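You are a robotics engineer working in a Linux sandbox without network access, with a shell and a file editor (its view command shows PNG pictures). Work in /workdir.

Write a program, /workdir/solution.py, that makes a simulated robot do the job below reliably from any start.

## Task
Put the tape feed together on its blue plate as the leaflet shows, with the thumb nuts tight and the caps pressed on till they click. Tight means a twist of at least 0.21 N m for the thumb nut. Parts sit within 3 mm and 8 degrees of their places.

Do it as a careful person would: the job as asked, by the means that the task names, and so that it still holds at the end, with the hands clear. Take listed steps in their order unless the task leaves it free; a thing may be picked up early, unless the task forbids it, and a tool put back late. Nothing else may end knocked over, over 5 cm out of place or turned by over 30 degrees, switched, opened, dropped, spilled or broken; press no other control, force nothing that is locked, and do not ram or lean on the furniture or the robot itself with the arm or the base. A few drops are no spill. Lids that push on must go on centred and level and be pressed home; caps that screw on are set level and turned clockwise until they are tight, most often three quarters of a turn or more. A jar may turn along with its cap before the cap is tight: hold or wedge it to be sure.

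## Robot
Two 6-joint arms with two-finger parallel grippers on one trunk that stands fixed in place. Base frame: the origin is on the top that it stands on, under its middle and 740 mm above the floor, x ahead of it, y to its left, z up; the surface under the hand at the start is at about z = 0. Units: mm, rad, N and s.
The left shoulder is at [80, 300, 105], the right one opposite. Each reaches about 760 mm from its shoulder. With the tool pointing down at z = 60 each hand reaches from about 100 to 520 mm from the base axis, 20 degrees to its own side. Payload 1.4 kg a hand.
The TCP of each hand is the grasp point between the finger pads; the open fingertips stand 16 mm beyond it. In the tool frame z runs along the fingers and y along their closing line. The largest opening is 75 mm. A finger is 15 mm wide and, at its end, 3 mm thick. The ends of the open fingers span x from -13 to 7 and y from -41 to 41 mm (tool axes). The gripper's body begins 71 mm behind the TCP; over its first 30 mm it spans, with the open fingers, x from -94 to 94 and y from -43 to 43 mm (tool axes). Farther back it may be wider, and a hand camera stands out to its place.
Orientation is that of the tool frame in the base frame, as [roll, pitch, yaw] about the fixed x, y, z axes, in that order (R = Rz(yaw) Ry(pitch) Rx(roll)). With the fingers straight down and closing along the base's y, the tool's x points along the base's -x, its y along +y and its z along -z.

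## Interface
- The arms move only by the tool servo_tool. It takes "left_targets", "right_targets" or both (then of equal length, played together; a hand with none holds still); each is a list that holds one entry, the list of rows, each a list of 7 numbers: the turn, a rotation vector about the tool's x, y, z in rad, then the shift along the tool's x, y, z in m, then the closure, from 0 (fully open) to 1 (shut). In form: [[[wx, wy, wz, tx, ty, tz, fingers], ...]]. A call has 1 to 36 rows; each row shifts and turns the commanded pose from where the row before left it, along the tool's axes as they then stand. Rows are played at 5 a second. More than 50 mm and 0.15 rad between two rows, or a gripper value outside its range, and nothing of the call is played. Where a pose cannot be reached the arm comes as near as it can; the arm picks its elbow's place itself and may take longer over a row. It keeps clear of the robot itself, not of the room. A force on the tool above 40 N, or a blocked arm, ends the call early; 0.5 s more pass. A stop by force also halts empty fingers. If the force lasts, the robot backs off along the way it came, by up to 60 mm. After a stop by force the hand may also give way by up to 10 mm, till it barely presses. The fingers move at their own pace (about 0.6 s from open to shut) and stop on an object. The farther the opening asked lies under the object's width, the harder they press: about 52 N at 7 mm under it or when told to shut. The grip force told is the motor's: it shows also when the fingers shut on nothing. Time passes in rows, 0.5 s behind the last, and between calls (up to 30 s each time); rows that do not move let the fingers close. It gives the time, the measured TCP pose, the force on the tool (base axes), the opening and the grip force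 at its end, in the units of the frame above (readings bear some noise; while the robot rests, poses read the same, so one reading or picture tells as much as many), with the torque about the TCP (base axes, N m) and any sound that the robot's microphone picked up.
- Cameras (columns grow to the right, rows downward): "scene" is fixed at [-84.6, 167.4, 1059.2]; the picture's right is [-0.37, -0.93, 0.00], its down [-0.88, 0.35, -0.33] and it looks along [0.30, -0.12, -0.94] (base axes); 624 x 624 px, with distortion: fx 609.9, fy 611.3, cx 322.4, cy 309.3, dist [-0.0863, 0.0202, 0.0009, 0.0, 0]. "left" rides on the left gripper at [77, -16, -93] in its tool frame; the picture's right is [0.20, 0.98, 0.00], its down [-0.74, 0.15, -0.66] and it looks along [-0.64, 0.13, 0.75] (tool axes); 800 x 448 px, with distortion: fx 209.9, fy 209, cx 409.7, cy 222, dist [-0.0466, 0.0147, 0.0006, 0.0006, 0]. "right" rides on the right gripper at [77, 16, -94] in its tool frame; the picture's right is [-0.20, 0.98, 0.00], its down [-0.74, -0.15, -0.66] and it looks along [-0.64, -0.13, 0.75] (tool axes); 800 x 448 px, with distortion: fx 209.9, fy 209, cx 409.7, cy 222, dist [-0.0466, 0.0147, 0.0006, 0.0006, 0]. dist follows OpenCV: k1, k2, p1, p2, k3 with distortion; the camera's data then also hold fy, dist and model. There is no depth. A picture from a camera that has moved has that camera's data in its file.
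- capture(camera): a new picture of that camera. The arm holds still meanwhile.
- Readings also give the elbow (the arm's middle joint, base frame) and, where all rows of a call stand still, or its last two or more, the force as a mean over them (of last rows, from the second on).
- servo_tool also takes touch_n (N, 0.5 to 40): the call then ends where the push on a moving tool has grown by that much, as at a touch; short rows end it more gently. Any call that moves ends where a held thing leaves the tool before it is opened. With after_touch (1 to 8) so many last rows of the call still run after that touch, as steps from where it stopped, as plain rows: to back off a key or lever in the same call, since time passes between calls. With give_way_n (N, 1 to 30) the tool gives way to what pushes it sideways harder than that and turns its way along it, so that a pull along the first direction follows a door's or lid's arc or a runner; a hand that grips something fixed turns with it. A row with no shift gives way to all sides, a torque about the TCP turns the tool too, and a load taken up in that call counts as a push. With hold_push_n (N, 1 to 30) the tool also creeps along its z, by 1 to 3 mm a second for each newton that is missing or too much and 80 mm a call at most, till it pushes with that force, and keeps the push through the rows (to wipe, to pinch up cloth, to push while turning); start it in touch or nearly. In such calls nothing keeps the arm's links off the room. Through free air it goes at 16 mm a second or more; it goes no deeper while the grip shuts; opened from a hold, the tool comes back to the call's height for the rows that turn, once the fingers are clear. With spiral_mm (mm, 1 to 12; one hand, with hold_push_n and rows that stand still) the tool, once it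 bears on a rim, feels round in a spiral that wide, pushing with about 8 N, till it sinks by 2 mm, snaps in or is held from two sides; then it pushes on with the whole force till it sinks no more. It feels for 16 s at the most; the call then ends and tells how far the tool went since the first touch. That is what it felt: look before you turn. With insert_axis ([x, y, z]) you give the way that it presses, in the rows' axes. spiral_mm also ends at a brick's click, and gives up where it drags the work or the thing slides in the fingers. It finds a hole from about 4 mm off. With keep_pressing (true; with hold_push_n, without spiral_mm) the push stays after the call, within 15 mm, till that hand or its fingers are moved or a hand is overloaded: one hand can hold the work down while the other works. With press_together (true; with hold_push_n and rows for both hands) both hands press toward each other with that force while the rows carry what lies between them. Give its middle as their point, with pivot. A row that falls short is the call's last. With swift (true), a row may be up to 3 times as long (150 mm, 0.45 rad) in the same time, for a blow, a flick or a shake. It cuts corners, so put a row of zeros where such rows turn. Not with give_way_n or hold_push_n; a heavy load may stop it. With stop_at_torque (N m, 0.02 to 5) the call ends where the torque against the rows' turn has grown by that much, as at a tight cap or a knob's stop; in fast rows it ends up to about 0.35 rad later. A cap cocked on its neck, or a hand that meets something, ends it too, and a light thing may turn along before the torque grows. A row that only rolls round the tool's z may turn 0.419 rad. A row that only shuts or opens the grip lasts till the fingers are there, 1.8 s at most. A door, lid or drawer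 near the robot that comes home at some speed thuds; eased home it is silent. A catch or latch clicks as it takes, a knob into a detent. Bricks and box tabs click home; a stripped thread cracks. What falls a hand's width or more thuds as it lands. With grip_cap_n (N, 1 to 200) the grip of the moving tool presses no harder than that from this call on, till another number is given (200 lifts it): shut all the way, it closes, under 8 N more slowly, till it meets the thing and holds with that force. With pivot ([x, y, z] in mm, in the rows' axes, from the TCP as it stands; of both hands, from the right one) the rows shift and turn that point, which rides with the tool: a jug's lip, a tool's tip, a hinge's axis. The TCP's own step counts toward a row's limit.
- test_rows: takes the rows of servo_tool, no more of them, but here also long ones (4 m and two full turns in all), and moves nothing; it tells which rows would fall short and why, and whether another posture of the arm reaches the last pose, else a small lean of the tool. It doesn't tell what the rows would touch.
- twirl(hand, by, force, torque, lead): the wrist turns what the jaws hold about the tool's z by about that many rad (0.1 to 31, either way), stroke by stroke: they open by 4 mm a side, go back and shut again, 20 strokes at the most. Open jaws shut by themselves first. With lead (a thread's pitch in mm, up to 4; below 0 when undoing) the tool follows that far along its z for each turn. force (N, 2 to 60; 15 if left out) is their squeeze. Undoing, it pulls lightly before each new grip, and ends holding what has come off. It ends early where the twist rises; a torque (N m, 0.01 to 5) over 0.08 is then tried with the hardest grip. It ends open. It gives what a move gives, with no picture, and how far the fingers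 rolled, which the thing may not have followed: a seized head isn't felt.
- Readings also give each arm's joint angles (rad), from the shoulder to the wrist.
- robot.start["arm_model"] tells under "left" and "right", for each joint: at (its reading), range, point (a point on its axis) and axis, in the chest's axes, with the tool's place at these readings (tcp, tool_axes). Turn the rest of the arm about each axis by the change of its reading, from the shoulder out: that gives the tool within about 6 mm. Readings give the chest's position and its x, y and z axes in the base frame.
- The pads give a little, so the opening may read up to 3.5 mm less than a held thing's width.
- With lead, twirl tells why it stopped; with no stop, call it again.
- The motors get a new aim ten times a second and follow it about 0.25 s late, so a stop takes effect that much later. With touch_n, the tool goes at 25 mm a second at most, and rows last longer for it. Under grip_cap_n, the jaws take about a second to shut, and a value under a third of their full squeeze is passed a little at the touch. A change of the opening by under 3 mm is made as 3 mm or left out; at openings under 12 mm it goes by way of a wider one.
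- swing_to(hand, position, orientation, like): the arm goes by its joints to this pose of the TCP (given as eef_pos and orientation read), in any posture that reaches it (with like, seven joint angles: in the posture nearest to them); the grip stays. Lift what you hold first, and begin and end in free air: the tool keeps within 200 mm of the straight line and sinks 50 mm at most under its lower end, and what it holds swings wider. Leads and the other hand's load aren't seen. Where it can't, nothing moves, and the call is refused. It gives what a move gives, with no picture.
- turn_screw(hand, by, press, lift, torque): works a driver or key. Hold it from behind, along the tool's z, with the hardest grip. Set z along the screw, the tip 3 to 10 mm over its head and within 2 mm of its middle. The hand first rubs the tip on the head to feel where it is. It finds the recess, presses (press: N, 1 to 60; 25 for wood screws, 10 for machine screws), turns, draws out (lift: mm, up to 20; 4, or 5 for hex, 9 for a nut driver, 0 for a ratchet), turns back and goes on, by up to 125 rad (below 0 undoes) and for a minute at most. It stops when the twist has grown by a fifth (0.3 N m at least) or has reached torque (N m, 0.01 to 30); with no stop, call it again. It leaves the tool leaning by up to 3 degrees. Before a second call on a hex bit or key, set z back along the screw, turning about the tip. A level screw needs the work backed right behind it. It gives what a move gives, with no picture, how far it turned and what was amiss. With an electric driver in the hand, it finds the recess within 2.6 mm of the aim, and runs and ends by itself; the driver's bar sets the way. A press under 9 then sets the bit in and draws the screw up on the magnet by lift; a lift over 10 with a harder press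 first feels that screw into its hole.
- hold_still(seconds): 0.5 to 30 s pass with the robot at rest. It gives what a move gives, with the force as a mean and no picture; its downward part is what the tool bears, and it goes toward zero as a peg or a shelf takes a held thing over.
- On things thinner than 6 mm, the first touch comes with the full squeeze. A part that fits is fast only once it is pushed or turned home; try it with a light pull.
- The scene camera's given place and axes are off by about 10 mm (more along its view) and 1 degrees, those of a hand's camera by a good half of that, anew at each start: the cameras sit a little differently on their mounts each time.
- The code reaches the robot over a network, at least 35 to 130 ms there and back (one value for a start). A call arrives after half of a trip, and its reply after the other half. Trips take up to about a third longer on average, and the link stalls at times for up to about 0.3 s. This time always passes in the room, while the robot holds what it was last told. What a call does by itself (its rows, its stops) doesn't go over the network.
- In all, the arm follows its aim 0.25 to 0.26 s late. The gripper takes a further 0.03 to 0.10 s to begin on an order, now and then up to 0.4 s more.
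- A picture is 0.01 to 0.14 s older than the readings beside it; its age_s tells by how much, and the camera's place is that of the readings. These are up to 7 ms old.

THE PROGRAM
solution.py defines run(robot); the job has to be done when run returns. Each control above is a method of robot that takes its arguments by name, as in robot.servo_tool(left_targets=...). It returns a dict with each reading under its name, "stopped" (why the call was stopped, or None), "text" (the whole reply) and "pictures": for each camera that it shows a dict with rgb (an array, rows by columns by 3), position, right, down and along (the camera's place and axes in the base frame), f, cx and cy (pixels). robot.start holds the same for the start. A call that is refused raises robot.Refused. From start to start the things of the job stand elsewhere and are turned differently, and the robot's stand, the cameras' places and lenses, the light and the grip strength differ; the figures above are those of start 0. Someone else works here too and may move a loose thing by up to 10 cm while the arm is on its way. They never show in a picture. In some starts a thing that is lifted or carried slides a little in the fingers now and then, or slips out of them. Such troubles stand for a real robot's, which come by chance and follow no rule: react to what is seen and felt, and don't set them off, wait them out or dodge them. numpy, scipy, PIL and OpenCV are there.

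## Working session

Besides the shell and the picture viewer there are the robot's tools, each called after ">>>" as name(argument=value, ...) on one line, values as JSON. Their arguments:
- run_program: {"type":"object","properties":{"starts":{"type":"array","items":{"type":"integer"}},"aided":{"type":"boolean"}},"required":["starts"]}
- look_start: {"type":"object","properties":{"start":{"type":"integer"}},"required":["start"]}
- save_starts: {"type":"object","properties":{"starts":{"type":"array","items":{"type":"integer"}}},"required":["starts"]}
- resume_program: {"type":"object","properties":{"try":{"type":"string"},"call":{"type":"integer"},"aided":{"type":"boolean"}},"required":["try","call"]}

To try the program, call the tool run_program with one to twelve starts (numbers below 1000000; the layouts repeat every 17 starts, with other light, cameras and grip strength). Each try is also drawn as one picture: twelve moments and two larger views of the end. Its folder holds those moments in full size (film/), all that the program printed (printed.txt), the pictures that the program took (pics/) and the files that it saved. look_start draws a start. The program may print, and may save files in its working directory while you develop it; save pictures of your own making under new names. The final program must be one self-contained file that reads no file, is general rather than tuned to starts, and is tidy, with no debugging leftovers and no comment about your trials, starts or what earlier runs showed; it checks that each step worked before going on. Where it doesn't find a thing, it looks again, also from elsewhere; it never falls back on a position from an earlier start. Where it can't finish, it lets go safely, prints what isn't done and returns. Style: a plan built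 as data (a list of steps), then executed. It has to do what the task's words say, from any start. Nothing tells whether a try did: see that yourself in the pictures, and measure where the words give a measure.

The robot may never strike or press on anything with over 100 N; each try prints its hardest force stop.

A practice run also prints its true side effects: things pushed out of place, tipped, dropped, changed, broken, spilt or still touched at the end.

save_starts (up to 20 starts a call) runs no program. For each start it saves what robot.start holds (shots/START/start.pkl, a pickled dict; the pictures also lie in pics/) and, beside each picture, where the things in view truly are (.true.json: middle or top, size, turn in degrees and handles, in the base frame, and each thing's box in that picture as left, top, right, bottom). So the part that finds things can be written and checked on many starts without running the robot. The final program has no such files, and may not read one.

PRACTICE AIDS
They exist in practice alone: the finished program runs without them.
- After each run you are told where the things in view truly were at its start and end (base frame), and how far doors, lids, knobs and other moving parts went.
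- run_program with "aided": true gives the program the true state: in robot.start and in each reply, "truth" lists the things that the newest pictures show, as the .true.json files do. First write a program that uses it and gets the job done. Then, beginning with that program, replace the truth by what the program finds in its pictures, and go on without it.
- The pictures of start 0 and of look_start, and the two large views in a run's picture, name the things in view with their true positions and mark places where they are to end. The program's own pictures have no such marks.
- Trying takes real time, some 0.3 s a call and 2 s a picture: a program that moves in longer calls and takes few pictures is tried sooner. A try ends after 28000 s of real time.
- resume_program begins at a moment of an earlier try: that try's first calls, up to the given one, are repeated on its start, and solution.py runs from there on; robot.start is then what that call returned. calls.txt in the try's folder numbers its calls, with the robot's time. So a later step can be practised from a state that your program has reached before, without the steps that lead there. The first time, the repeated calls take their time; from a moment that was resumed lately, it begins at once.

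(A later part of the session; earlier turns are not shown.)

```bash
cd /workdir && cat src/e_hand.py src/f_bench.py
```

```text
# ---------------------------------------------------------------- moving a hand

DOWN = np.diag([-1.0, 1.0, -1.0])
SHOULDER = Shape([block(-35, 56, -33, 33, 68, 125), block(-35, 42, -22, 22, 125, 220)])


class Mishap(Exception):
    """Something did not work out as it should."""


class Slip(Mishap):
    """A part has fallen out of the fingers."""


def leaning(bearing, lean):
    """The turn that swings the fingertips of a hanging tool toward that bearing."""
    return turn(heading(bearing - np.pi / 2) * lean)


def clearance(points, obstacles, floor=-1.0):
    return min(body.gap(points, floor) for body in obstacles)


class Hand:
    """One arm with its gripper and camera. It is given true poses, and commands those that the motors read."""

    def __init__(self, robot, side, calibration):
        self.robot, self.side, self.calibration = robot, side, calibration
        self.chain = calibration.chains[side]
        self.base = self.chain.points[0] * (1, 1, 0)
        self.outward = np.sign(self.base[1])
        self.reply = robot.start
        self.command = self.read
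        self.asked = WIDEST
        self.load = None
        self.heard = ''

    def reading(self, name):
        return self.reply[f'{self.side}_{name}']

    @property
    def read(self):
        return read_pose(self.reply, self.side)

    @property
    def angles(self):
        return np.array(self.reading('joint angles'))[JOINTS]

    @property
    def pose(self):
        return self.calibration.tool(self.side, self.read, self.angles)

    @property
    def push(self):
        """The force with which the tool bears down."""
        return self.reading('force')[2]

    def hanging(self, bearing, radius, height, roll=0.0, lean=0.0):
        """A pose of the tool, told from the arm's base."""
        return Pose(self.base + radius * heading(bearing) + height * UP,
                    leaning(bearing, lean) @ turn(UP * (bearing + roll)) @ DOWN)

    def solve(self, pose, near=None, slack=0.03):
        """The joint readings at which the tool truly has this pose, or None."""
        true = self.chain.solve(self.calibration.stand.inverse @ pose, near)
        if true is None:
            return None
        read = true - self.calibration.errors(self.side, true)
        return read if self.slack(read) > slack else None

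    def slack(self, read):
        """How far the joints are from their ends at these readings, both as read and truly."""
        return min(self.chain.slack(read), self.chain.slack(read + self.calibration.errors(self.side, read)) + 0.02)

    def as_read(self, pose):
        """How a true pose would be read."""
        angles = self.solve(pose, slack=-1)
        if angles is None:
            raise Mishap('a pose is out of reach')
        return self.chain.forward(angles)[0]

    def shoulder(self, angles):
        return Body(SHOULDER, Pose.upright(self.base, angles[0] * self.chain.axes[0, 2]))

    def hull(self, opening):
        return gripper_points(round(opening), self.outward)

    def points(self):
        """Points on the gripper and on what it holds, in the tool frame."""
        return np.vstack([self.hull(self.reading('opening')), self.load.points if self.load else self.hull(self.asked)])

    def play(self, poses, speed=200.0, rest=0, **options):
        """Takes the commanded pose through these poses. Tells whether nothing cut the move short."""
        rows, closure = [], 1 - self.asked / WIDEST
        longest = np.array([speed / 5, 0.3 if options.get('swift') else 0.145])
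        for goal in poses:
            count = int((np.linalg.norm(self.command.twist_to(goal).reshape(2, 3), axis=1) / longest).max()) + 1
            for left in range(count, 0, -1):
                shift, spin = self.command.twist_to(goal).reshape(2, 3) @ self.command.R / left
                shift, spin = shift.round(1), spin.round(4)
                rows.append([*spin, *(shift / 1000), closure])
                self.command = self.command @ Pose(shift, turn(spin))
        rows = np.array(rows + [[0, 0, 0, 0, 0, 0, closure]] * rest).tolist()
        return all(self.call(**{self.side + '_targets': [rows[first:first + 36]]}, **options)
                   for first in range(0, len(rows), 36))

    def call(self, **arguments):
        self.reply = self.robot.servo_tool(**arguments)
        text = self.reply['text']
        self.heard += ''.join(line for line in text.splitlines() if line.startswith('heard'))
        cut = bool(self.reply['stopped']) or 'now the measured' in text or 'out of reach' in text
        if cut:
            self.command = self.read
        if self.load and ('left the tool' in text or self.reading('opening') < 10):
            name, self.load = self.load.shape.name, None
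            raise Slip(f'the {name} slipped out of the fingers')
        return not cut

    def trim(self):
        """In free air: the command is known only by adding up rows, so it is drawn toward the pose that is read."""
        self.command = self.command.nudged(self.command.twist_to(self.read) / 2)

    def step_to(self, pose, **options):
        """Moves the command by as much as the tool lacks to this pose, so that the arm's lag is made up for."""
        return self.play([self.command.nudged(self.as_read(self.pose).twist_to(self.as_read(pose)))], **options)

    def settle(self, pose, within=1.0, tries=4):
        """Steps toward a pose in free air till the tool is that near it."""
        for _ in range(tries):
            miss = self.pose.twist_to(pose)
            if np.linalg.norm(miss[:3]) < within and np.linalg.norm(miss[3:]) < 0.015 * within:
                return
            if not self.step_to(pose, speed=60) or np.linalg.norm(self.reading('force')) > 20:
                raise Mishap('the hand met something')

    def rise(self, by):
        """Goes straight up by that much, or as far as the joints allow."""
        poses = (self.pose.shifted(UP * up) for up in np.arange(by, 2, -4))
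        pose = next((pose for pose in poses if self.solve(pose, slack=0.015) is not None), None)
        if pose:
            self.step_to(pose, speed=100)

    def grip(self, opening):
        self.asked = float(np.clip(opening, 0, WIDEST))
        self.play([], rest=1)
        return self.reading('opening')

    def lifted(self, pose, height):
        """Joint readings for a pose taken up to that height, leaning outward as far as the wrist needs it."""
        bearing, spot = self.chain.bearing(pose.p), np.r_[pose.p[:2], max(pose.p[2], height)]
        options = (self.solve(Pose(spot, leaning(bearing, lean) @ pose.R), slack=0.06) for lean in np.arange(0, 0.7, 0.08))
        return next((angles for angles in options if angles is not None), None)

    def routes(self, goal):
        """Ways to a pose, from the lowest up, as joint readings."""
        end = self.solve(goal, slack=0.01)
        if end is None:
            raise Mishap('a pose is out of reach')
        for radius, height in itertools.product((None, 280), (0, 80, 115, 145, 180)):
            stops = [self.lifted(pose, height) for pose in (self.pose, goal) if pose.p[2] < height or radius]
            if radius:
                stops[1:1] = [self.lifted(self.hanging(self.chain.bearing(pose.p), radius, 130), height)
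                              for pose in (self.pose, goal)]
            if all(stop is not None for stop in stops):
                stops = [self.angles, *stops, end]
                yield np.vstack([np.linspace(a, b, int(np.abs(b - a).max() / 0.09) + 2)[1:] for a, b in zip(stops, stops[1:])])

    def keeps_clear(self, goal, then):
        """Whether the robot tells that it can go to a pose and on to a second one without meeting itself."""
        route = next(self.routes(goal))[::-3][::-1]
        poses = [self.command, *(self.chain.forward(angles)[0] for angles in route), self.as_read(then)]
        steps = [a.inverse @ b for a, b in zip(poses, poses[1:])]
        rows = np.array([[*turn_vector(step.R), *(step.p / 1000), 1 - self.asked / WIDEST] for step in steps])
        return 'fall short' not in self.robot.test_rows(**{self.side + '_targets': [rows.tolist()]})['text']

    def travel(self, goal, obstacles):
        """Goes to a pose through free air, by the first way that leaves room enough."""
        points, ways = self.points(), []
        needed = min(14, *(clearance(pose(points), obstacles) - 2 for pose in (self.pose, goal)))
        for route in self.routes(goal):
            swept = [self.calibration.forward(self.side, angles)(points) for angles in route]
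            ways.append((clearance(np.vstack(swept), obstacles), route))
            if ways[-1][0] >= needed:
                break
        room, route = max(ways, key=lambda way: way[0])
        if room < min(needed, 4):
            raise Mishap('there is no free way for the hand')
        self.trim()
        if not self.play([self.chain.forward(angles)[0] for angles in route], rest=1):
            raise Mishap('the hand was stopped on its way')
        self.trim()

    def look(self):
        picture = self.robot.capture(camera=self.side)['pictures'][self.side]
        return Shot(picture, self.pose @ self.calibration.mount(self.side))

    def screens(self):
        """What of the hand's own hides things from its camera."""
        held = [Body(self.load.shape, self.pose @ self.load.pose)] if self.load else []
        return [Body(fingers(self.reading('opening')), self.pose)] + held

    def check_load(self, shot):
        """Finds how the held part sits between the fingers. A soft part's size tells nothing of its distance."""
        kind, tool = self.load.shape, self.pose
        axes = np.kron(np.eye(2), tool.R)
        prior = axes @ stiffness([4, 1, 0.05 if kind.soft else 3], [0.015, 0.04, 0.03]) @ axes.T
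        fits = []
        for reach in (6, 20, 45):
            fits.append(best_fit(shot, Body(kind, tool @ self.load.pose), prior, self.screens()[:1], reach))
            if fits[-1].support > 0.75:
                break
        fit = max(fits, key=lambda fit: fit.support)
        if fit.support < 0.55:
            raise Mishap(f'the {kind.name} does not sit in the fingers as it should')
        self.load.pose = tool.inverse @ fit.pose


# ---------------------------------------------------------------- what is where

# Views of the plate from which an arm is calibrated: swing toward the arm's own side, distance short of the plate's
# middle, height, roll toward that side, and lean.
PLATE_VIEWS = ((0, 70, 135, 0, 0.25), (0, 50, 125, 0.7, 0.2), (0, 150, 130, 0, 0), (0, 50, 125, -0.7, 0.2),
               (0, 190, 200, 0, 0.55), (0.7, 130, 135, -1.3, 0.15), (0.45, 50, 130, -1.5, 0.2), (0, 0, 115, -1.3, 0.2),
               (0, -20, 120, 0, 0.4), (0, 0, 115, 1.3, 0.2), (-0.4, 110, 130, 1.1, 0.15))
# Views from which a hand looks for a part: bearing and roll toward its own side, and distance from its base.
SEARCH_VIEWS = ((-1.0, 0, 230), (-0.6, 0, 370), (0, 0, 370), (0.5, 0, 330), (0.2, 0, 220), (-0.5, 0, 220),
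                (-0.6, 1.8, 210), (0.7, -1.8, 210))
TRUNK = Body(Shape([Drum(53, 0, 58), Drum(39, 58, 110), Drum(25, 110, 400)]), Pose())
PEDESTAL = Shape([Drum(35, 0, 140), Drum(25, 140, 220)])
LOW_AIR = Body(Shape([block(-300, 900, -900, 900, -20, 40)]), Pose())
SURE = 0.7


class Bench:
    """The two hands and all that is known of the things on the top."""

    def __init__(self, robot):
        self.robot, self.scene, self.scene_pose = robot, None, None
        self.calibration = Calibration(robot.start, self.spot_plate())
        self.hands = [Hand(robot, side, self.calibration) for side in SIDES]
        self.fixtures = [TRUNK] + [Body(PEDESTAL, Pose(hand.base)) for hand in self.hands]
        self.kinds, self.loose, self.seated = list(KINDS), [], []
        self.out, self.spurned = list(self.hands), []

    def spot_plate(self):
        """The plate's rough pose, by the first camera that shows it; its posts tell which way round it lies."""
        for picture in (self.robot.start['pictures'][camera] for camera in ('scene', *SIDES)):
            shot = Shot(picture, camera_pose(picture))
            rough = find_plate(shot)
            if rough:
                plates = [Body(PLATE, rough @ Pose.upright((0, 0, 0), yaw)) for yaw in (0, np.pi)]
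                return max(plates, key=lambda plate: best_fit(shot, plate, camera_doubt(shot, plate, 15, 0.03)).support).pose
        raise Mishap('the blue plate is not in sight')

    def assembly(self):
        """The plate and the parts that are on it."""
        plate = self.calibration.plate
        return [Body(PLATE, plate)] + [Body(part.shape, plate @ part.pose) for part in self.seated]

    def obstacles(self, but=None):
        return self.fixtures + self.assembly() + [part for part in self.loose if part is not but]

    def park(self, keep=None):
        """Swings the arms out to their sides."""
        for hand in [hand for hand in self.out if hand is not keep]:
            hand.travel(hand.hanging(1.25 * hand.outward, 270, 175, lean=0.3), self.obstacles() + [LOW_AIR])
            self.out.remove(hand)

    def send(self, hand, goal):
        """Takes a hand to a pose, with the other one out of its way."""
        self.park(keep=hand)
        self.out = [hand]
        hand.travel(goal, self.obstacles() + [LOW_AIR])

    def get_ready(self):
        """Calibrates both arms and the scene camera on the plate, and takes stock of the top."""
        leaflet = find_leaflet([view for hand in self.hands for view in self.calibrate(hand)])
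        if leaflet:
            self.fixtures.append(Body(LEAFLET, self.calibration.plate @ leaflet))
        self.park()
        first, picture = self.robot.start['pictures']['scene'], self.robot.capture(camera='scene')['pictures']['scene']
        shot, plate = Shot(picture, camera_pose(picture)), self.assembly()[0]
        seen = best_fit(shot, plate, camera_doubt(shot, plate, 12, 0.017), (), 12, self.calibration.first_plate).pose
        self.scene_pose = plate.pose @ seen.inverse @ shot.pose
        self.scene = Shot(picture, self.scene_pose)
        self.take_in(Shot(first, self.scene_pose))
        self.take_in(self.scene)

    def calibrate(self, hand):
        """Looks at the plate from many sides, and yields each shot of it, with its screens, in the plate's frame."""
        count = 0
        for swing, short, height, roll, lean in PLATE_VIEWS:
            middle = self.calibration.plate.p
            poses = (hand.hanging(hand.chain.bearing(middle) + swing * hand.outward, radius, height, roll * hand.outward, lean)
                     for radius in np.arange(flat_gap(middle, hand.base) - short, 150, -15))
            pose = next((pose for pose in poses if hand.solve(pose, slack=0.08) is not None), None)
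            if pose is None or clearance(pose(hand.points()), self.fixtures) < AMPLE:
                continue
            self.send(hand, pose)
            shot = hand.look()
            if count < 4:
                self.fit_fingers(hand, shot, first=count == 0)
            plate = self.fit_plate(hand, shot, rough=count < 3)
            if plate:
                count, shot.pose = count + 1, plate.inverse @ shot.pose
                yield shot, [Body(screen.shape, plate.inverse @ screen.pose) for screen in hand.screens()]
        if count < 4:
            raise Mishap(f'the {hand.side} hand could not make out the plate')

    def fit_fingers(self, hand, shot, first):
        """Finds how the camera sits on the gripper."""
        shot.pose = self.calibration.mount(hand.side)
        fit = fit_body(shot, Body(fingers(hand.reading('opening')), Pose()), stiffness(5, 0.01), (),
                       (25, 12, 5) if first else (5,),
                       select=lambda p: (p[:, 0] > -47) & (p[:, 2] > -53) & ((p[:, 0] < 6.9) | (np.abs(p[:, 1]) > 39.5)))
        if fit.colour > 0.7:
            self.calibration.add(hand.side, fit, shot.pose)
        shot.pose = hand.pose @ self.calibration.mount(hand.side)

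    def fit_plate(self, hand, shot, rough=False):
        """The plate's pose as this view has it, or None. The view adds to the calibration."""
        plate, *parts = self.assembly()
        screens = hand.screens() + parts + self.loose
        if rough:
            prior, patch = camera_doubt(shot, plate, 25, 0.06), find_plate(shot)
            starts = [plate.pose] + ([Pose(patch.p, plate.pose.R)] if patch else [])
            fits = [best_fit(shot, plate, prior, screens, 40, start) for start in starts]
            fits = [best_fit(shot, plate, prior, screens, 12, fit.pose) for fit in fits]
            fit = max(fits, key=lambda fit: fit.support)
        else:
            fit = best_fit(shot, plate, camera_doubt(shot, plate, 2.5, 0.01), screens)
        if fit.support < 0.6:
            return None
        in_view = shot.pose.inverse @ fit.pose
        self.calibration.add(hand.side, fit, shot.pose, (hand.read, hand.angles))
        shot.pose = hand.pose @ self.calibration.mount(hand.side)
        return shot.pose @ in_view

    def take_in(self, shot, screens=(), grain=3.0, expected=()):
        """Brings the list of loose parts up to date with a picture, and gives those that it shows."""
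        screens = [*screens, *self.assembly(), *self.fixtures[3:]]
        found = find_parts(shot, self.kinds, self.assembly()[0], screens, grain, expected)
        self.loose = [part for part in self.loose if not self.is_gone(shot, part, screens, grain)]
        for part in found:
            earlier = [other for other in self.loose if flat_gap(other.middle, part.middle) < 17]
            if all(other in expected or part.score / part.grain > 0.9 * other.score / other.grain for other in earlier):
                part.score = max([part.score] + [(part.score + 2 * other.score) / 3
                                                 for other in earlier if other.shape is part.shape])
                self.loose = [other for other in self.loose if other not in earlier] + [part]
        self.loose = [part for part in self.loose if part not in expected]
        return found

    @staticmethod
    def is_gone(shot, part, screens, grain):
        """Whether the picture shows the bare top or plate where the part should be."""
        if shot.grain(part.middle) > grain or any(screen.cuts(shot.pose.p, part.middle[None], 3)[0] for screen in screens):
            return False
        return shot.from_above('top blue', part.points[None]).mean() > 0.95

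    def sightings(self, kind, score=SURE):
        """The loose parts of a kind; those that lie on their side if none stands upright."""
        seen = [part for part in self.loose if kind in (part.shape, part.shape.upright) and part.score > score]
        return [part for part in seen if part.shape is kind] or seen

    def survey(self, kind):
        """Looks over the top from above for a part of this kind, which may have tipped over."""
        if kind.on_its_side not in self.kinds:
            self.kinds.append(kind.on_its_side)
        self.park()
        self.scene = Shot(self.robot.capture(camera='scene')['pictures']['scene'], self.scene_pose)
        self.take_in(self.scene)

    def search(self, kind):
        """Looks for a kind of part from above, then with each hand's camera, till one is found."""
        self.survey(kind)
        views = [(hand, hand.hanging(bearing * hand.outward, radius, 140, roll * hand.outward, 0.2))
                 for hand in self.hands[::-1] for bearing, roll, radius in SEARCH_VIEWS]
        for hand, pose in views:
            if self.sightings(kind):
                return
            if hand.solve(pose) is not None and clearance(pose(hand.points()), self.obstacles()) > 10:
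                with suppress(Mishap):
                    hand.asked = WIDEST
                    self.send(hand, pose)
                    self.take_in(hand.look(), hand.screens(), 2.2)

    def free_spots(self, kind):
        """Places on the bare top with room for a part and the fingers round it."""
        ring = np.vstack([circle(0, 0, 0, r, 6)[0] for r in np.linspace(8, kind.bounds[1][0] + 16, 4)])
        spots = [np.array([x, y, 0.0]) for x in range(140, 500, 25) for y in range(-450, 451, 25)]
        return [spot for spot in spots if self.scene.from_above('top', (spot + ring)[None]).mean() > 0.97
                and clearance(spot + ring + 3 * UP, self.obstacles()) > 8]
```

```bash
cd /workdir && cat src/g_plan.py src/h_steps.py
```

```text
# ---------------------------------------------------------------- choosing a grasp

LEANS = (0.0, 0.12, 0.24, 0.36, 0.48, 0.6, 0.7, -0.2, -0.4, -0.57)
# A part on its side is taken with one of these leans and left with the other; from there it drops upright.
RIGHTING = (-0.57, 0.7)
DETOUR = 3.0


@dataclass(eq=False)
class Hold:
    """A hand with a grip on a kind of part, and the tool's pose in that part's frame."""
    hand: Hand
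    kind: Kind
    grip: Grip
    tool: Pose

    @property
    def lean(self):
        return np.pi - self.tool.tilt

    @property
    def wide(self):
        """The opening with which the fingers come down round a loose part."""
        return min(self.grip.width + self.grip.spare, WIDEST)

    @property
    def narrow(self):
        """The opening with which they leave a part."""
        return min(self.grip.width + 12, WIDEST)

    @property
    def hover(self):
        """How far above the grip the fingertips are clear of all loose parts."""
        return 54 - self.grip.tips

    @property
    def shut(self):
        return self.grip.width - (3.5 if self.kind.soft else 9)

    @property
    def raised(self):
        """The pose in which this hold leaves a part that lay on its side to drop upright, or None."""
        if not self.kind.upright or abs(self.tool.R[0, 2] + np.sin(-RIGHTING[0] if self.grip.yaw == 0 else RIGHTING[1])) > 0.01:
            return None
        R = turn([0, RIGHTING[0] - RIGHTING[1], 0])
        return Pose(-UP * (self.kind.points @ R[2]).min(), R)

    def as_held(self):
        """The hold as the part has come to sit in the fingers."""
        return replace(self, tool=self.hand.load.pose.inverse)


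def holds(hands, kind, grips):
    """All the ways to hold a part by these grips, with the tool leaning about its closing line."""
    for hand, grip, lean in itertools.product(hands, grips, LEANS):
        R = turn(UP * grip.yaw) @ leaning(0, lean) @ DOWN
        tips = UP * (grip.tips + FINGER_FRONT * abs(np.sin(lean))) - grip.back * heading(grip.yaw)
        yield Hold(hand, kind, grip, Pose(tips - R @ (0.5, 0, FINGER_TIP), R))


@dataclass
class Stance:
    """A part's pose, turned as suits the hand that takes or leaves it there, and how awkward that is."""
    cost: float = np.inf
    pose: Pose = None


def stance_cost(bench, hold, pose, rise, opening, but=None):
    """How awkward it is to bring the hand straight down by the rise, to the part at this pose."""
    hand, tool = hold.hand, pose @ hold.tool
    top = hand.solve(tool.shifted(UP * rise))
    bottom = None if top is None else hand.solve(tool, top)
    if bottom is None:
        return np.inf
    swept = np.vstack([tool(hand.hull(opening)) + UP * up for up in np.linspace(0, rise, 4)])
    room = min(clearance(swept, bench.obstacles(but), floor=pose.p[2] + hold.grip.tips),
               hand.shoulder(bottom).gap(swept, 0) + 7)
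    slack = min(hand.slack(top), hand.slack(bottom))
    grudge = sum(cost for other, failed, cost in bench.spurned
                 if other is hand and np.linalg.norm(tool.twist_to(failed) / np.repeat([20, 0.15], 3)) < 1)
    return 15 * max(0.12 - slack, 0) + 0.03 * max(14 - room, 0) ** 2 + grudge if room > 2.5 else np.inf


def best_stance(bench, hold, spot, rise, opening, twist=Pose(), but=None, any_way=False):
    """The handiest of the ways that a part at this spot may be taken to face, with the twist on top."""
    ahead, best = hold.hand.chain.bearing(spot.p) - hold.tool.yaw, Stance()
    if hold.kind.round or any_way:
        rolls = np.arange(-7, 8) * 0.27
    else:
        rolls = wrap(spot.yaw + np.arange(0, 2 * np.pi, hold.kind.period) - ahead)
    for roll in sorted(rolls, key=abs):
        cost = 0.5 * abs(roll) + 1.5 * hold.lean + 2 * abs(hold.grip.skew) + 4 * abs(hold.grip.slant)
        if cost > best.cost:
            break
        pose = Pose.upright(spot.p, ahead + roll) @ twist
        best = min(best, Stance(cost + stance_cost(bench, hold, pose, rise, opening, but), pose), key=lambda s: s.cost)
    return best


def at_loose_part(bench, hold, part):
    return best_stance(bench, hold, part.pose, hold.hover, hold.wide, hold.grip.twist, part)


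def at_free_spot(bench, hold, spot):
    return best_stance(bench, hold, spot, hold.hover, hold.wide)


def at_post(bench, hold, step):
    """Where the part is to end. A nut needs room to be turned, too."""
    stance = best_stance(bench, hold, bench.calibration.plate @ step.place, step.entry - step.seat + 16, hold.narrow)
    if step.kind is NUT and stance.pose:
        low, high = stroke_range(bench, hold, stance.pose)
        stance.cost += max(3.6 - (high - low), 0) ** 2 + 15 * max(hold.lean - 0.24, 0)
    return stance


def at_righting(bench, hold):
    """Where a part that lay on its side is stood up."""
    spots = handy_spots(bench, hold.kind, [hold])[:12] if hold.raised else []
    return min((best_stance(bench, hold, Pose(spot), hold.hover, hold.wide, hold.raised, any_way=True) for spot in spots),
               key=lambda stance: stance.cost, default=Stance())


def stroke_range(bench, hold, pose):
    """How far each way the hand can turn round a nut that sits at this pose."""
    points, obstacles, ends = hold.hand.hull(hold.grip.width + 18), bench.obstacles(), []

    def is_free(angle):
        tool = Pose.upright(pose.p, pose.yaw + angle) @ hold.tool
        return (all(hold.hand.solve(tool.shifted(UP * up), slack=0.06) is not None for up in (0, 10))
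                and clearance(tool(points), obstacles, floor=pose.p[2] + hold.grip.tips) > 4)

    for way in (-1, 1):
        ends.append(way * 0.2 * sum(1 for _ in itertools.takewhile(is_free, way * 0.2 * np.arange(1, 20))))
    return ends


def handy_spots(bench, kind, some_holds):
    """The free spots on the top, those first that suit all these holds."""
    return sorted(bench.free_spots(kind),
                  key=lambda spot: sum(abs(flat_gap(spot, hold.hand.base) - 300) for hold in some_holds))


def plan_spot(bench, first, second):
    """A place on the top where a part can be left from one hold and taken with another."""
    best, kind = Stance(), first.kind
    for count, spot in enumerate(handy_spots(bench, kind, [first, second])[:40]):
        for yaw in [0] if kind.round else np.arange(0, kind.period, np.pi / 6):
            leave, take = (at_free_spot(bench, hold, Pose.upright(spot, yaw)) for hold in (first, second))
            if leave.cost + take.cost < best.cost:
                best = Stance(leave.cost + take.cost, leave.pose)
        if count >= 5 and best.cost < 3:
            break
    return best


@dataclass
class Move:
    """A loose part, how to take it, and where to leave it: on its post, or on the top to be taken anew."""
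    cost: float
    part: Part
    hold: Hold
    source: Pose
    target: Pose
    final: bool


def plan_move(bench, step, parts):
    """The easiest way to bring one of these parts nearer to its post, or None."""
    kind = parts[0].shape
    gives = {hold: at_righting(bench, hold) if kind.upright else at_post(bench, hold, step)
             for hold in holds(bench.hands, kind, kind.grips)}
    takes = [(at_loose_part(bench, hold, part), hold, part) for part in parts for hold in gives]
    moves = [Move(take.cost + gives[hold].cost + 0.3 * (hold.hand not in bench.out) + 2 * (1 - part.score),
                  part, hold, take.pose, gives[hold].pose, not kind.upright) for take, hold, part in takes]
    if min(take.cost for take, _, _ in takes) > DETOUR:
        takes += [(at_loose_part(bench, hold, part), hold, part)
                  for part in parts for hold in holds(bench.hands, kind, kind.makeshifts)]
    take, first, part = min(takes, key=lambda entry: entry[0].cost)
    second = min(gives, key=lambda hold: gives[hold].cost)
    detour = take.cost + gives[second].cost + DETOUR
    if detour + 1 < min(move.cost for move in moves):
        spot = plan_spot(bench, first, second)
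        moves.append(Move(detour + spot.cost, part, first, take.pose, spot.pose, False))
    return min((move for move in moves if move.cost < np.inf), key=lambda move: move.cost, default=None)


def allowed_move(bench, step, parts):
    """The easiest move with which the arm keeps clear of the robot itself, or None."""
    for _ in range(20):
        move = plan_move(bench, step, parts)
        if move is None:
            break
        hand, tool = move.hold.hand, move.source @ move.hold.tool
        bench.park(keep=hand)
        hand.asked = move.hold.wide
        if hand.keeps_clear(tool.shifted(UP * move.hold.hover), tool):
            return move
        bench.spurned.append((hand, tool, np.inf))
    return None


# ---------------------------------------------------------------- taking and leaving parts

TOUCH = 5.0
# How far the tool truly stays behind its reading, for each newton that it pushes with.
GIVE = 0.15


def pick_up(bench, move):
    """Takes a loose part, once a look from close by has shown it where the hand can get at it."""
    hold, hand, kind = move.hold, move.hold.hand, move.hold.kind

    def facing(part):
        yaw = (move.source @ hold.grip.twist.inverse).yaw
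        return Pose.upright(part.pose.p, yaw + (0 if kind.round else wrap(part.pose.yaw - yaw, kind.period))) @ hold.grip.twist

    hand.asked = hold.wide
    bench.send(hand, (move.source @ hold.tool).shifted(UP * hold.hover))
    bench.take_in(hand.look(), hand.screens(), 1.5, [move.part])
    part = next((part for part in bench.loose if part.shape is kind and flat_gap(part.pose.p, move.part.pose.p) < 20), None)
    if part is None or stance_cost(bench, hold, facing(part), hold.hover - 10, hold.wide, part) == np.inf:
        raise Mishap(f'the {kind.name} is not where it was seen before')
    goal = facing(part) @ hold.tool
    hand.settle(goal.shifted(UP * (kind.height + 8 - hold.grip.tips)), 2.0)
    if not hand.step_to(goal.shifted(UP * 6), speed=60) or hand.push > TOUCH:
        raise Mishap(f'the fingers met something on their way down to the {kind.name}')
    seen = match_part(hand.look(), part, hand.screens(), 8)
    bench.loose.remove(part)
    if seen.score < 0.15 or flat_gap(seen.pose.p, part.pose.p) > 8:
        raise Mishap(f'the {kind.name} is not between the fingers')
    take_hold(hold, reach_round(hold, facing(seen)))
    hand.rise(hold.hover)
    if move.final:
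        hand.check_load(hand.look())


def reach_round(hold, pose):
    """Takes the open fingers down round a part. Gives its pose, raised if their tips found the ground higher."""
    hand, goal = hold.hand, pose @ hold.tool
    hand.settle(goal.shifted(UP * 6), 1.5)
    for _ in range(3):
        if not hand.step_to(goal, speed=30) or hand.push > TOUCH:
            return pose.shifted(UP * (hand.pose.p[2] - goal.p[2] + hold.grip.tips))
        if hand.pose.p[2] < goal.p[2] + 1.2:
            break
    return pose


def take_hold(hold, pose):
    """Shuts the fingers on the part at that pose."""
    hand = hold.hand
    opening = hand.grip(hold.shut)
    play = 8 if hold.kind.upright or hold.grip.slant else 0
    if not -3.4 - play < opening - hold.grip.width < 2.5 + play or hand.reading('gripper_force') < 3:
        raise Mishap(f'the fingers did not shut on the {hold.kind.name} as they should')
    held = hand.pose.inverse @ pose
    hand.load = Body(hold.kind, Pose(held.p * (1, 0, 1), held.R))


def lower(hand, pose, top):
    """Lowers the held part to a pose, step by step. Gives how far above it the part was stopped.

    Round the height top above that pose, where the part may meet something, short steps keep it true.
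    """
    axis, lack = pose.R[:, 2] if pose.tilt < 0.1 else UP, 0

    def height():
        return axis @ (hand.pose(hand.load.pose.p) - pose.p)

    while lack < 6 and hand.push < 14 and height() > 1:
        before = height()
        stride = 2 if before > top - 2 else min(8, before + 2)
        if not hand.step_to(pose.shifted(axis * (before - stride)) @ hand.load.pose.inverse, speed=25):
            break
        lack = max(0, lack + stride - (before - height()) - 0.5)
    return height()


def let_go(hold, rise):
    hold.hand.load = None
    hold.hand.grip(hold.narrow)
    hold.hand.rise(rise)


def set_down(bench, hold, pose):
    """Leaves the held part on the top. One that lay on its side and is left raised drops upright."""
    hand = hold.hand
    bench.send(hand, pose.shifted(UP * hold.hover) @ hand.load.pose.inverse)
    hand.settle(pose.shifted(UP * 12) @ hand.load.pose.inverse, 2.5)
    if lower(hand, pose, 4) > 5:
        hand.rise(hold.hover)
        raise Mishap(f'something lies where the {hold.kind.name} was to be set down')
    if pose.tilt < 0.1:
        bench.loose.append(Part(hold.kind, pose, 1.0, 3.0))
    else:
        spot = Pose.upright(pose.p * (1, 1, 0), pose.yaw - hold.kind.upright.grips[-1].yaw)
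        bench.loose.append(Part(hold.kind.upright, spot, 1.0, 3.0))
    let_go(hold, hold.hover)


def recover(bench, hold, pose):
    """After a mishap with a part at that pose: takes the hand up clear, and sets down what it still holds."""
    hand = hold.hand
    bench.spurned.append((hand, pose @ hold.tool, 2.0))
    for _ in range(4):
        with suppress(Mishap):
            if not hand.load:
                hand.grip(max(hand.asked, hold.narrow))
            over_plate = clearance(hand.pose.p[None] * (1, 1, 0), bench.assembly()[:1]) < 10
            hand.rise((88 if over_plate else 54) - hand.pose(hand.points())[:, 2].min())
            if not hand.load:
                return
            held = hold.as_held()
            spot = plan_spot(bench, held, held).pose
            if spot is None:
                break
            bench.spurned.append((hand, spot @ held.tool, 2.0))
            set_down(bench, held, spot)
            bench.spurned.pop()
            return
    raise Mishap(f'the {hold.kind.name} could not be set down')


# ---------------------------------------------------------------- putting parts on their posts

# Where the part is aimed at each try, in the tool's x and y from where the camera puts the post.
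PROBES = ((0, 0), (0, 0), (1.3, 0), (-1.3, 0), (0, 1.2), (0, -1.2), (2.5, 0), (-2.5, 0), (0, 0), (0, 0))
PITCH, TIGHT = 1.25, 0.42


def thread_on(bench, step, hold):
    """Brings the held part over its post and lowers it; where it catches, it is lifted and aimed anew.

    Gives the pose at which the part is home, as last seen.
    """
    hand, top = hold.hand, step.entry - step.seat
    pose = at_post(bench, hold.as_held(), step).pose
    if pose is None:
        raise Mishap(f'the {step.kind.name} sits too far askew in the fingers')
    place = bench.calibration.plate.inverse @ pose
    bench.send(hand, pose.shifted(UP * (top + 16)) @ hand.load.pose.inverse)
    for probe in PROBES:
        hand.step_to(pose.shifted(UP * (top + 11)) @ hand.load.pose.inverse, speed=40)
        shot = hand.look()
        hand.check_load(shot)
        pose = (bench.fit_plate(hand, shot) or bench.calibration.plate) @ place
        aim = pose.shifted(hand.pose.R[:, :2] @ probe * (1, 1, 0))
        short = lower(hand, aim @ Pose(UP * step.loose), top - step.loose)
        if short < 3:
            return pose
        top = short + step.loose + GIVE * hand.push
        hand.step_to(aim @ Pose(UP * (top + 3)) @ hand.load.pose.inverse, speed=30)
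    raise Mishap(f'the {step.kind.name} does not go on')


def leave_loose(bench, hold, pose):
    """Such a part needs no more than to lie in its place."""


def press_home(bench, hold, pose):
    """Presses the cap down till it clicks: from the grip first, then with the shut fingertips on its top."""
    hand = hold.hand

    def press(tool, force):
        for _ in range(10):
            if 'snap' in hand.heard or hand.push > force:
                break
            if not hand.step_to(Pose(np.r_[tool.p[:2], hand.pose.p[2] - 3], tool.R), speed=15):
                break
        return 'snap' in hand.heard

    if press(pose @ hand.load.pose.inverse, 20):
        return
    let_go(hold, CAP.height + 6)
    tool = (pose @ hold.tool).shifted(UP * (CAP.height + 5 - hold.grip.tips))
    hand.settle(tool.shifted(UP * 3), 2.0)
    hand.grip(0)
    hand.settle(tool)
    if not press(tool, 30):
        raise Mishap('the cap did not click')


def screw_down(bench, hold, pose):
    """Turns the nut clockwise, stroke by stroke, till it is tight."""
    hand = hold.hand
    low, high = stroke_range(bench, hold, pose)
    height, hand.load = (pose.inverse @ hand.pose @ hand.load.pose).p[2] + GIVE * hand.push, None

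    def tool(angle, lift=0.0):
        return pose @ Pose.upright(UP * (height + lift), angle) @ hold.tool

    def angle_now():
        return (low + high) / 2 + wrap(hand.pose.yaw - hold.tool.yaw - pose.yaw - (low + high) / 2)

    def sweep(end, lift, stride, **options):
        angles = np.linspace(angle_now(), end, int(abs(end - angle_now()) / stride) + 2)[1:]
        return hand.play([hand.as_read(tool(angle, lift)) for angle in angles], **options)

    turned = 0.0
    while turned < 75:
        start = angle_now()
        free = sweep(low, -2.0, 0.13, stop_at_torque=0.25)
        if not free and 'torque' not in str(hand.reply['stopped']):
            raise Mishap('the hand lost its hold on the thumb nut')
        if not free and angle_now() > low + 0.3 and tighten(hand, pose):
            return
        turned += max(start - angle_now(), 1.0)
        height = max(0.0, height - PITCH * (start - angle_now()) / (2 * np.pi))
        hand.grip(hold.grip.width + 18)
        hand.trim()
        if not sweep(high, 5.0, 0.26, swift=True, rest=2):
            raise Mishap('the hand was stopped beside the thumb nut')
        hand.settle(tool(high), 2.0, 3)
        hand.trim()
        take_hold(hold, pose)
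        hand.load = None
    raise Mishap('the thumb nut does not get tight')


def tighten(hand, pose):
    """Twists the nut on in small steps. Tells whether the twist rose to well over what counts as tight."""
    for _ in range(10):
        if not hand.step_to(pose @ Pose.upright((0, 0, 0), -0.03) @ pose.inverse @ hand.pose, rest=2):
            return False
        if hand.reading('wrist_torque')[2] > TIGHT:
            return True
    return False


def height_on_post(bench, step, hand, pose):
    """How far above its place a look shows the part on its post, or None."""
    shot, place = hand.look(), bench.calibration.plate.inverse @ pose
    bench.seated.append(Body(step.kind, place))
    plate = bench.fit_plate(hand, shot) or bench.calibration.plate
    bench.seated.pop()
    screens, prior = hand.screens() + bench.assembly(), stiffness([0.5, 0.5, 8], 0.015)
    for up in np.arange(0, step.entry - step.seat, 6):
        fit = best_fit(shot, Body(step.kind, plate @ place.shifted(UP * up)), prior, screens)
        miss = ((plate @ place).inverse @ fit.pose).p
        if fit.support > 0.65 and fit.colour > 0.2 and fit.share > 0.25 and np.hypot(*miss[:2]) < 3:
            return miss[2]
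    return None


def inspect(bench, step, hold, pose):
    """Looks for the part on its post, and from both sides too if it is not seen there. Gives its height, or None."""
    hand, rise = hold.hand, step.entry - step.seat + 16
    for roll in (0, 0.7, -0.7):
        view = (pose @ Pose.upright(UP * rise, roll)) @ hold.tool
        with suppress(Mishap):
            if np.linalg.norm(hand.pose.twist_to(view) / np.repeat([20, 0.3], 3)) > 1:
                bench.send(hand, view)
            height = height_on_post(bench, step, hand, pose)
            if height is not None:
                return height
    return None


def take_on_post(bench, step, hold, pose, height):
    """Takes hold of a part that sits on its post but is not home, and lowers it."""
    hand, part = hold.hand, pose.shifted(UP * height)
    hand.asked = hold.wide
    bench.send(hand, pose.shifted(UP * (step.entry - step.seat + 16)) @ hold.tool)
    hand.settle(part.shifted(UP * (step.kind.height + 6 - hold.grip.tips)) @ hold.tool, 2.0)
    take_hold(hold, reach_round(hold, part))
    if lower(hand, pose @ Pose(UP * step.loose), height) > 3:
        raise Mishap(f'the {step.kind.name} sticks on its post')
```

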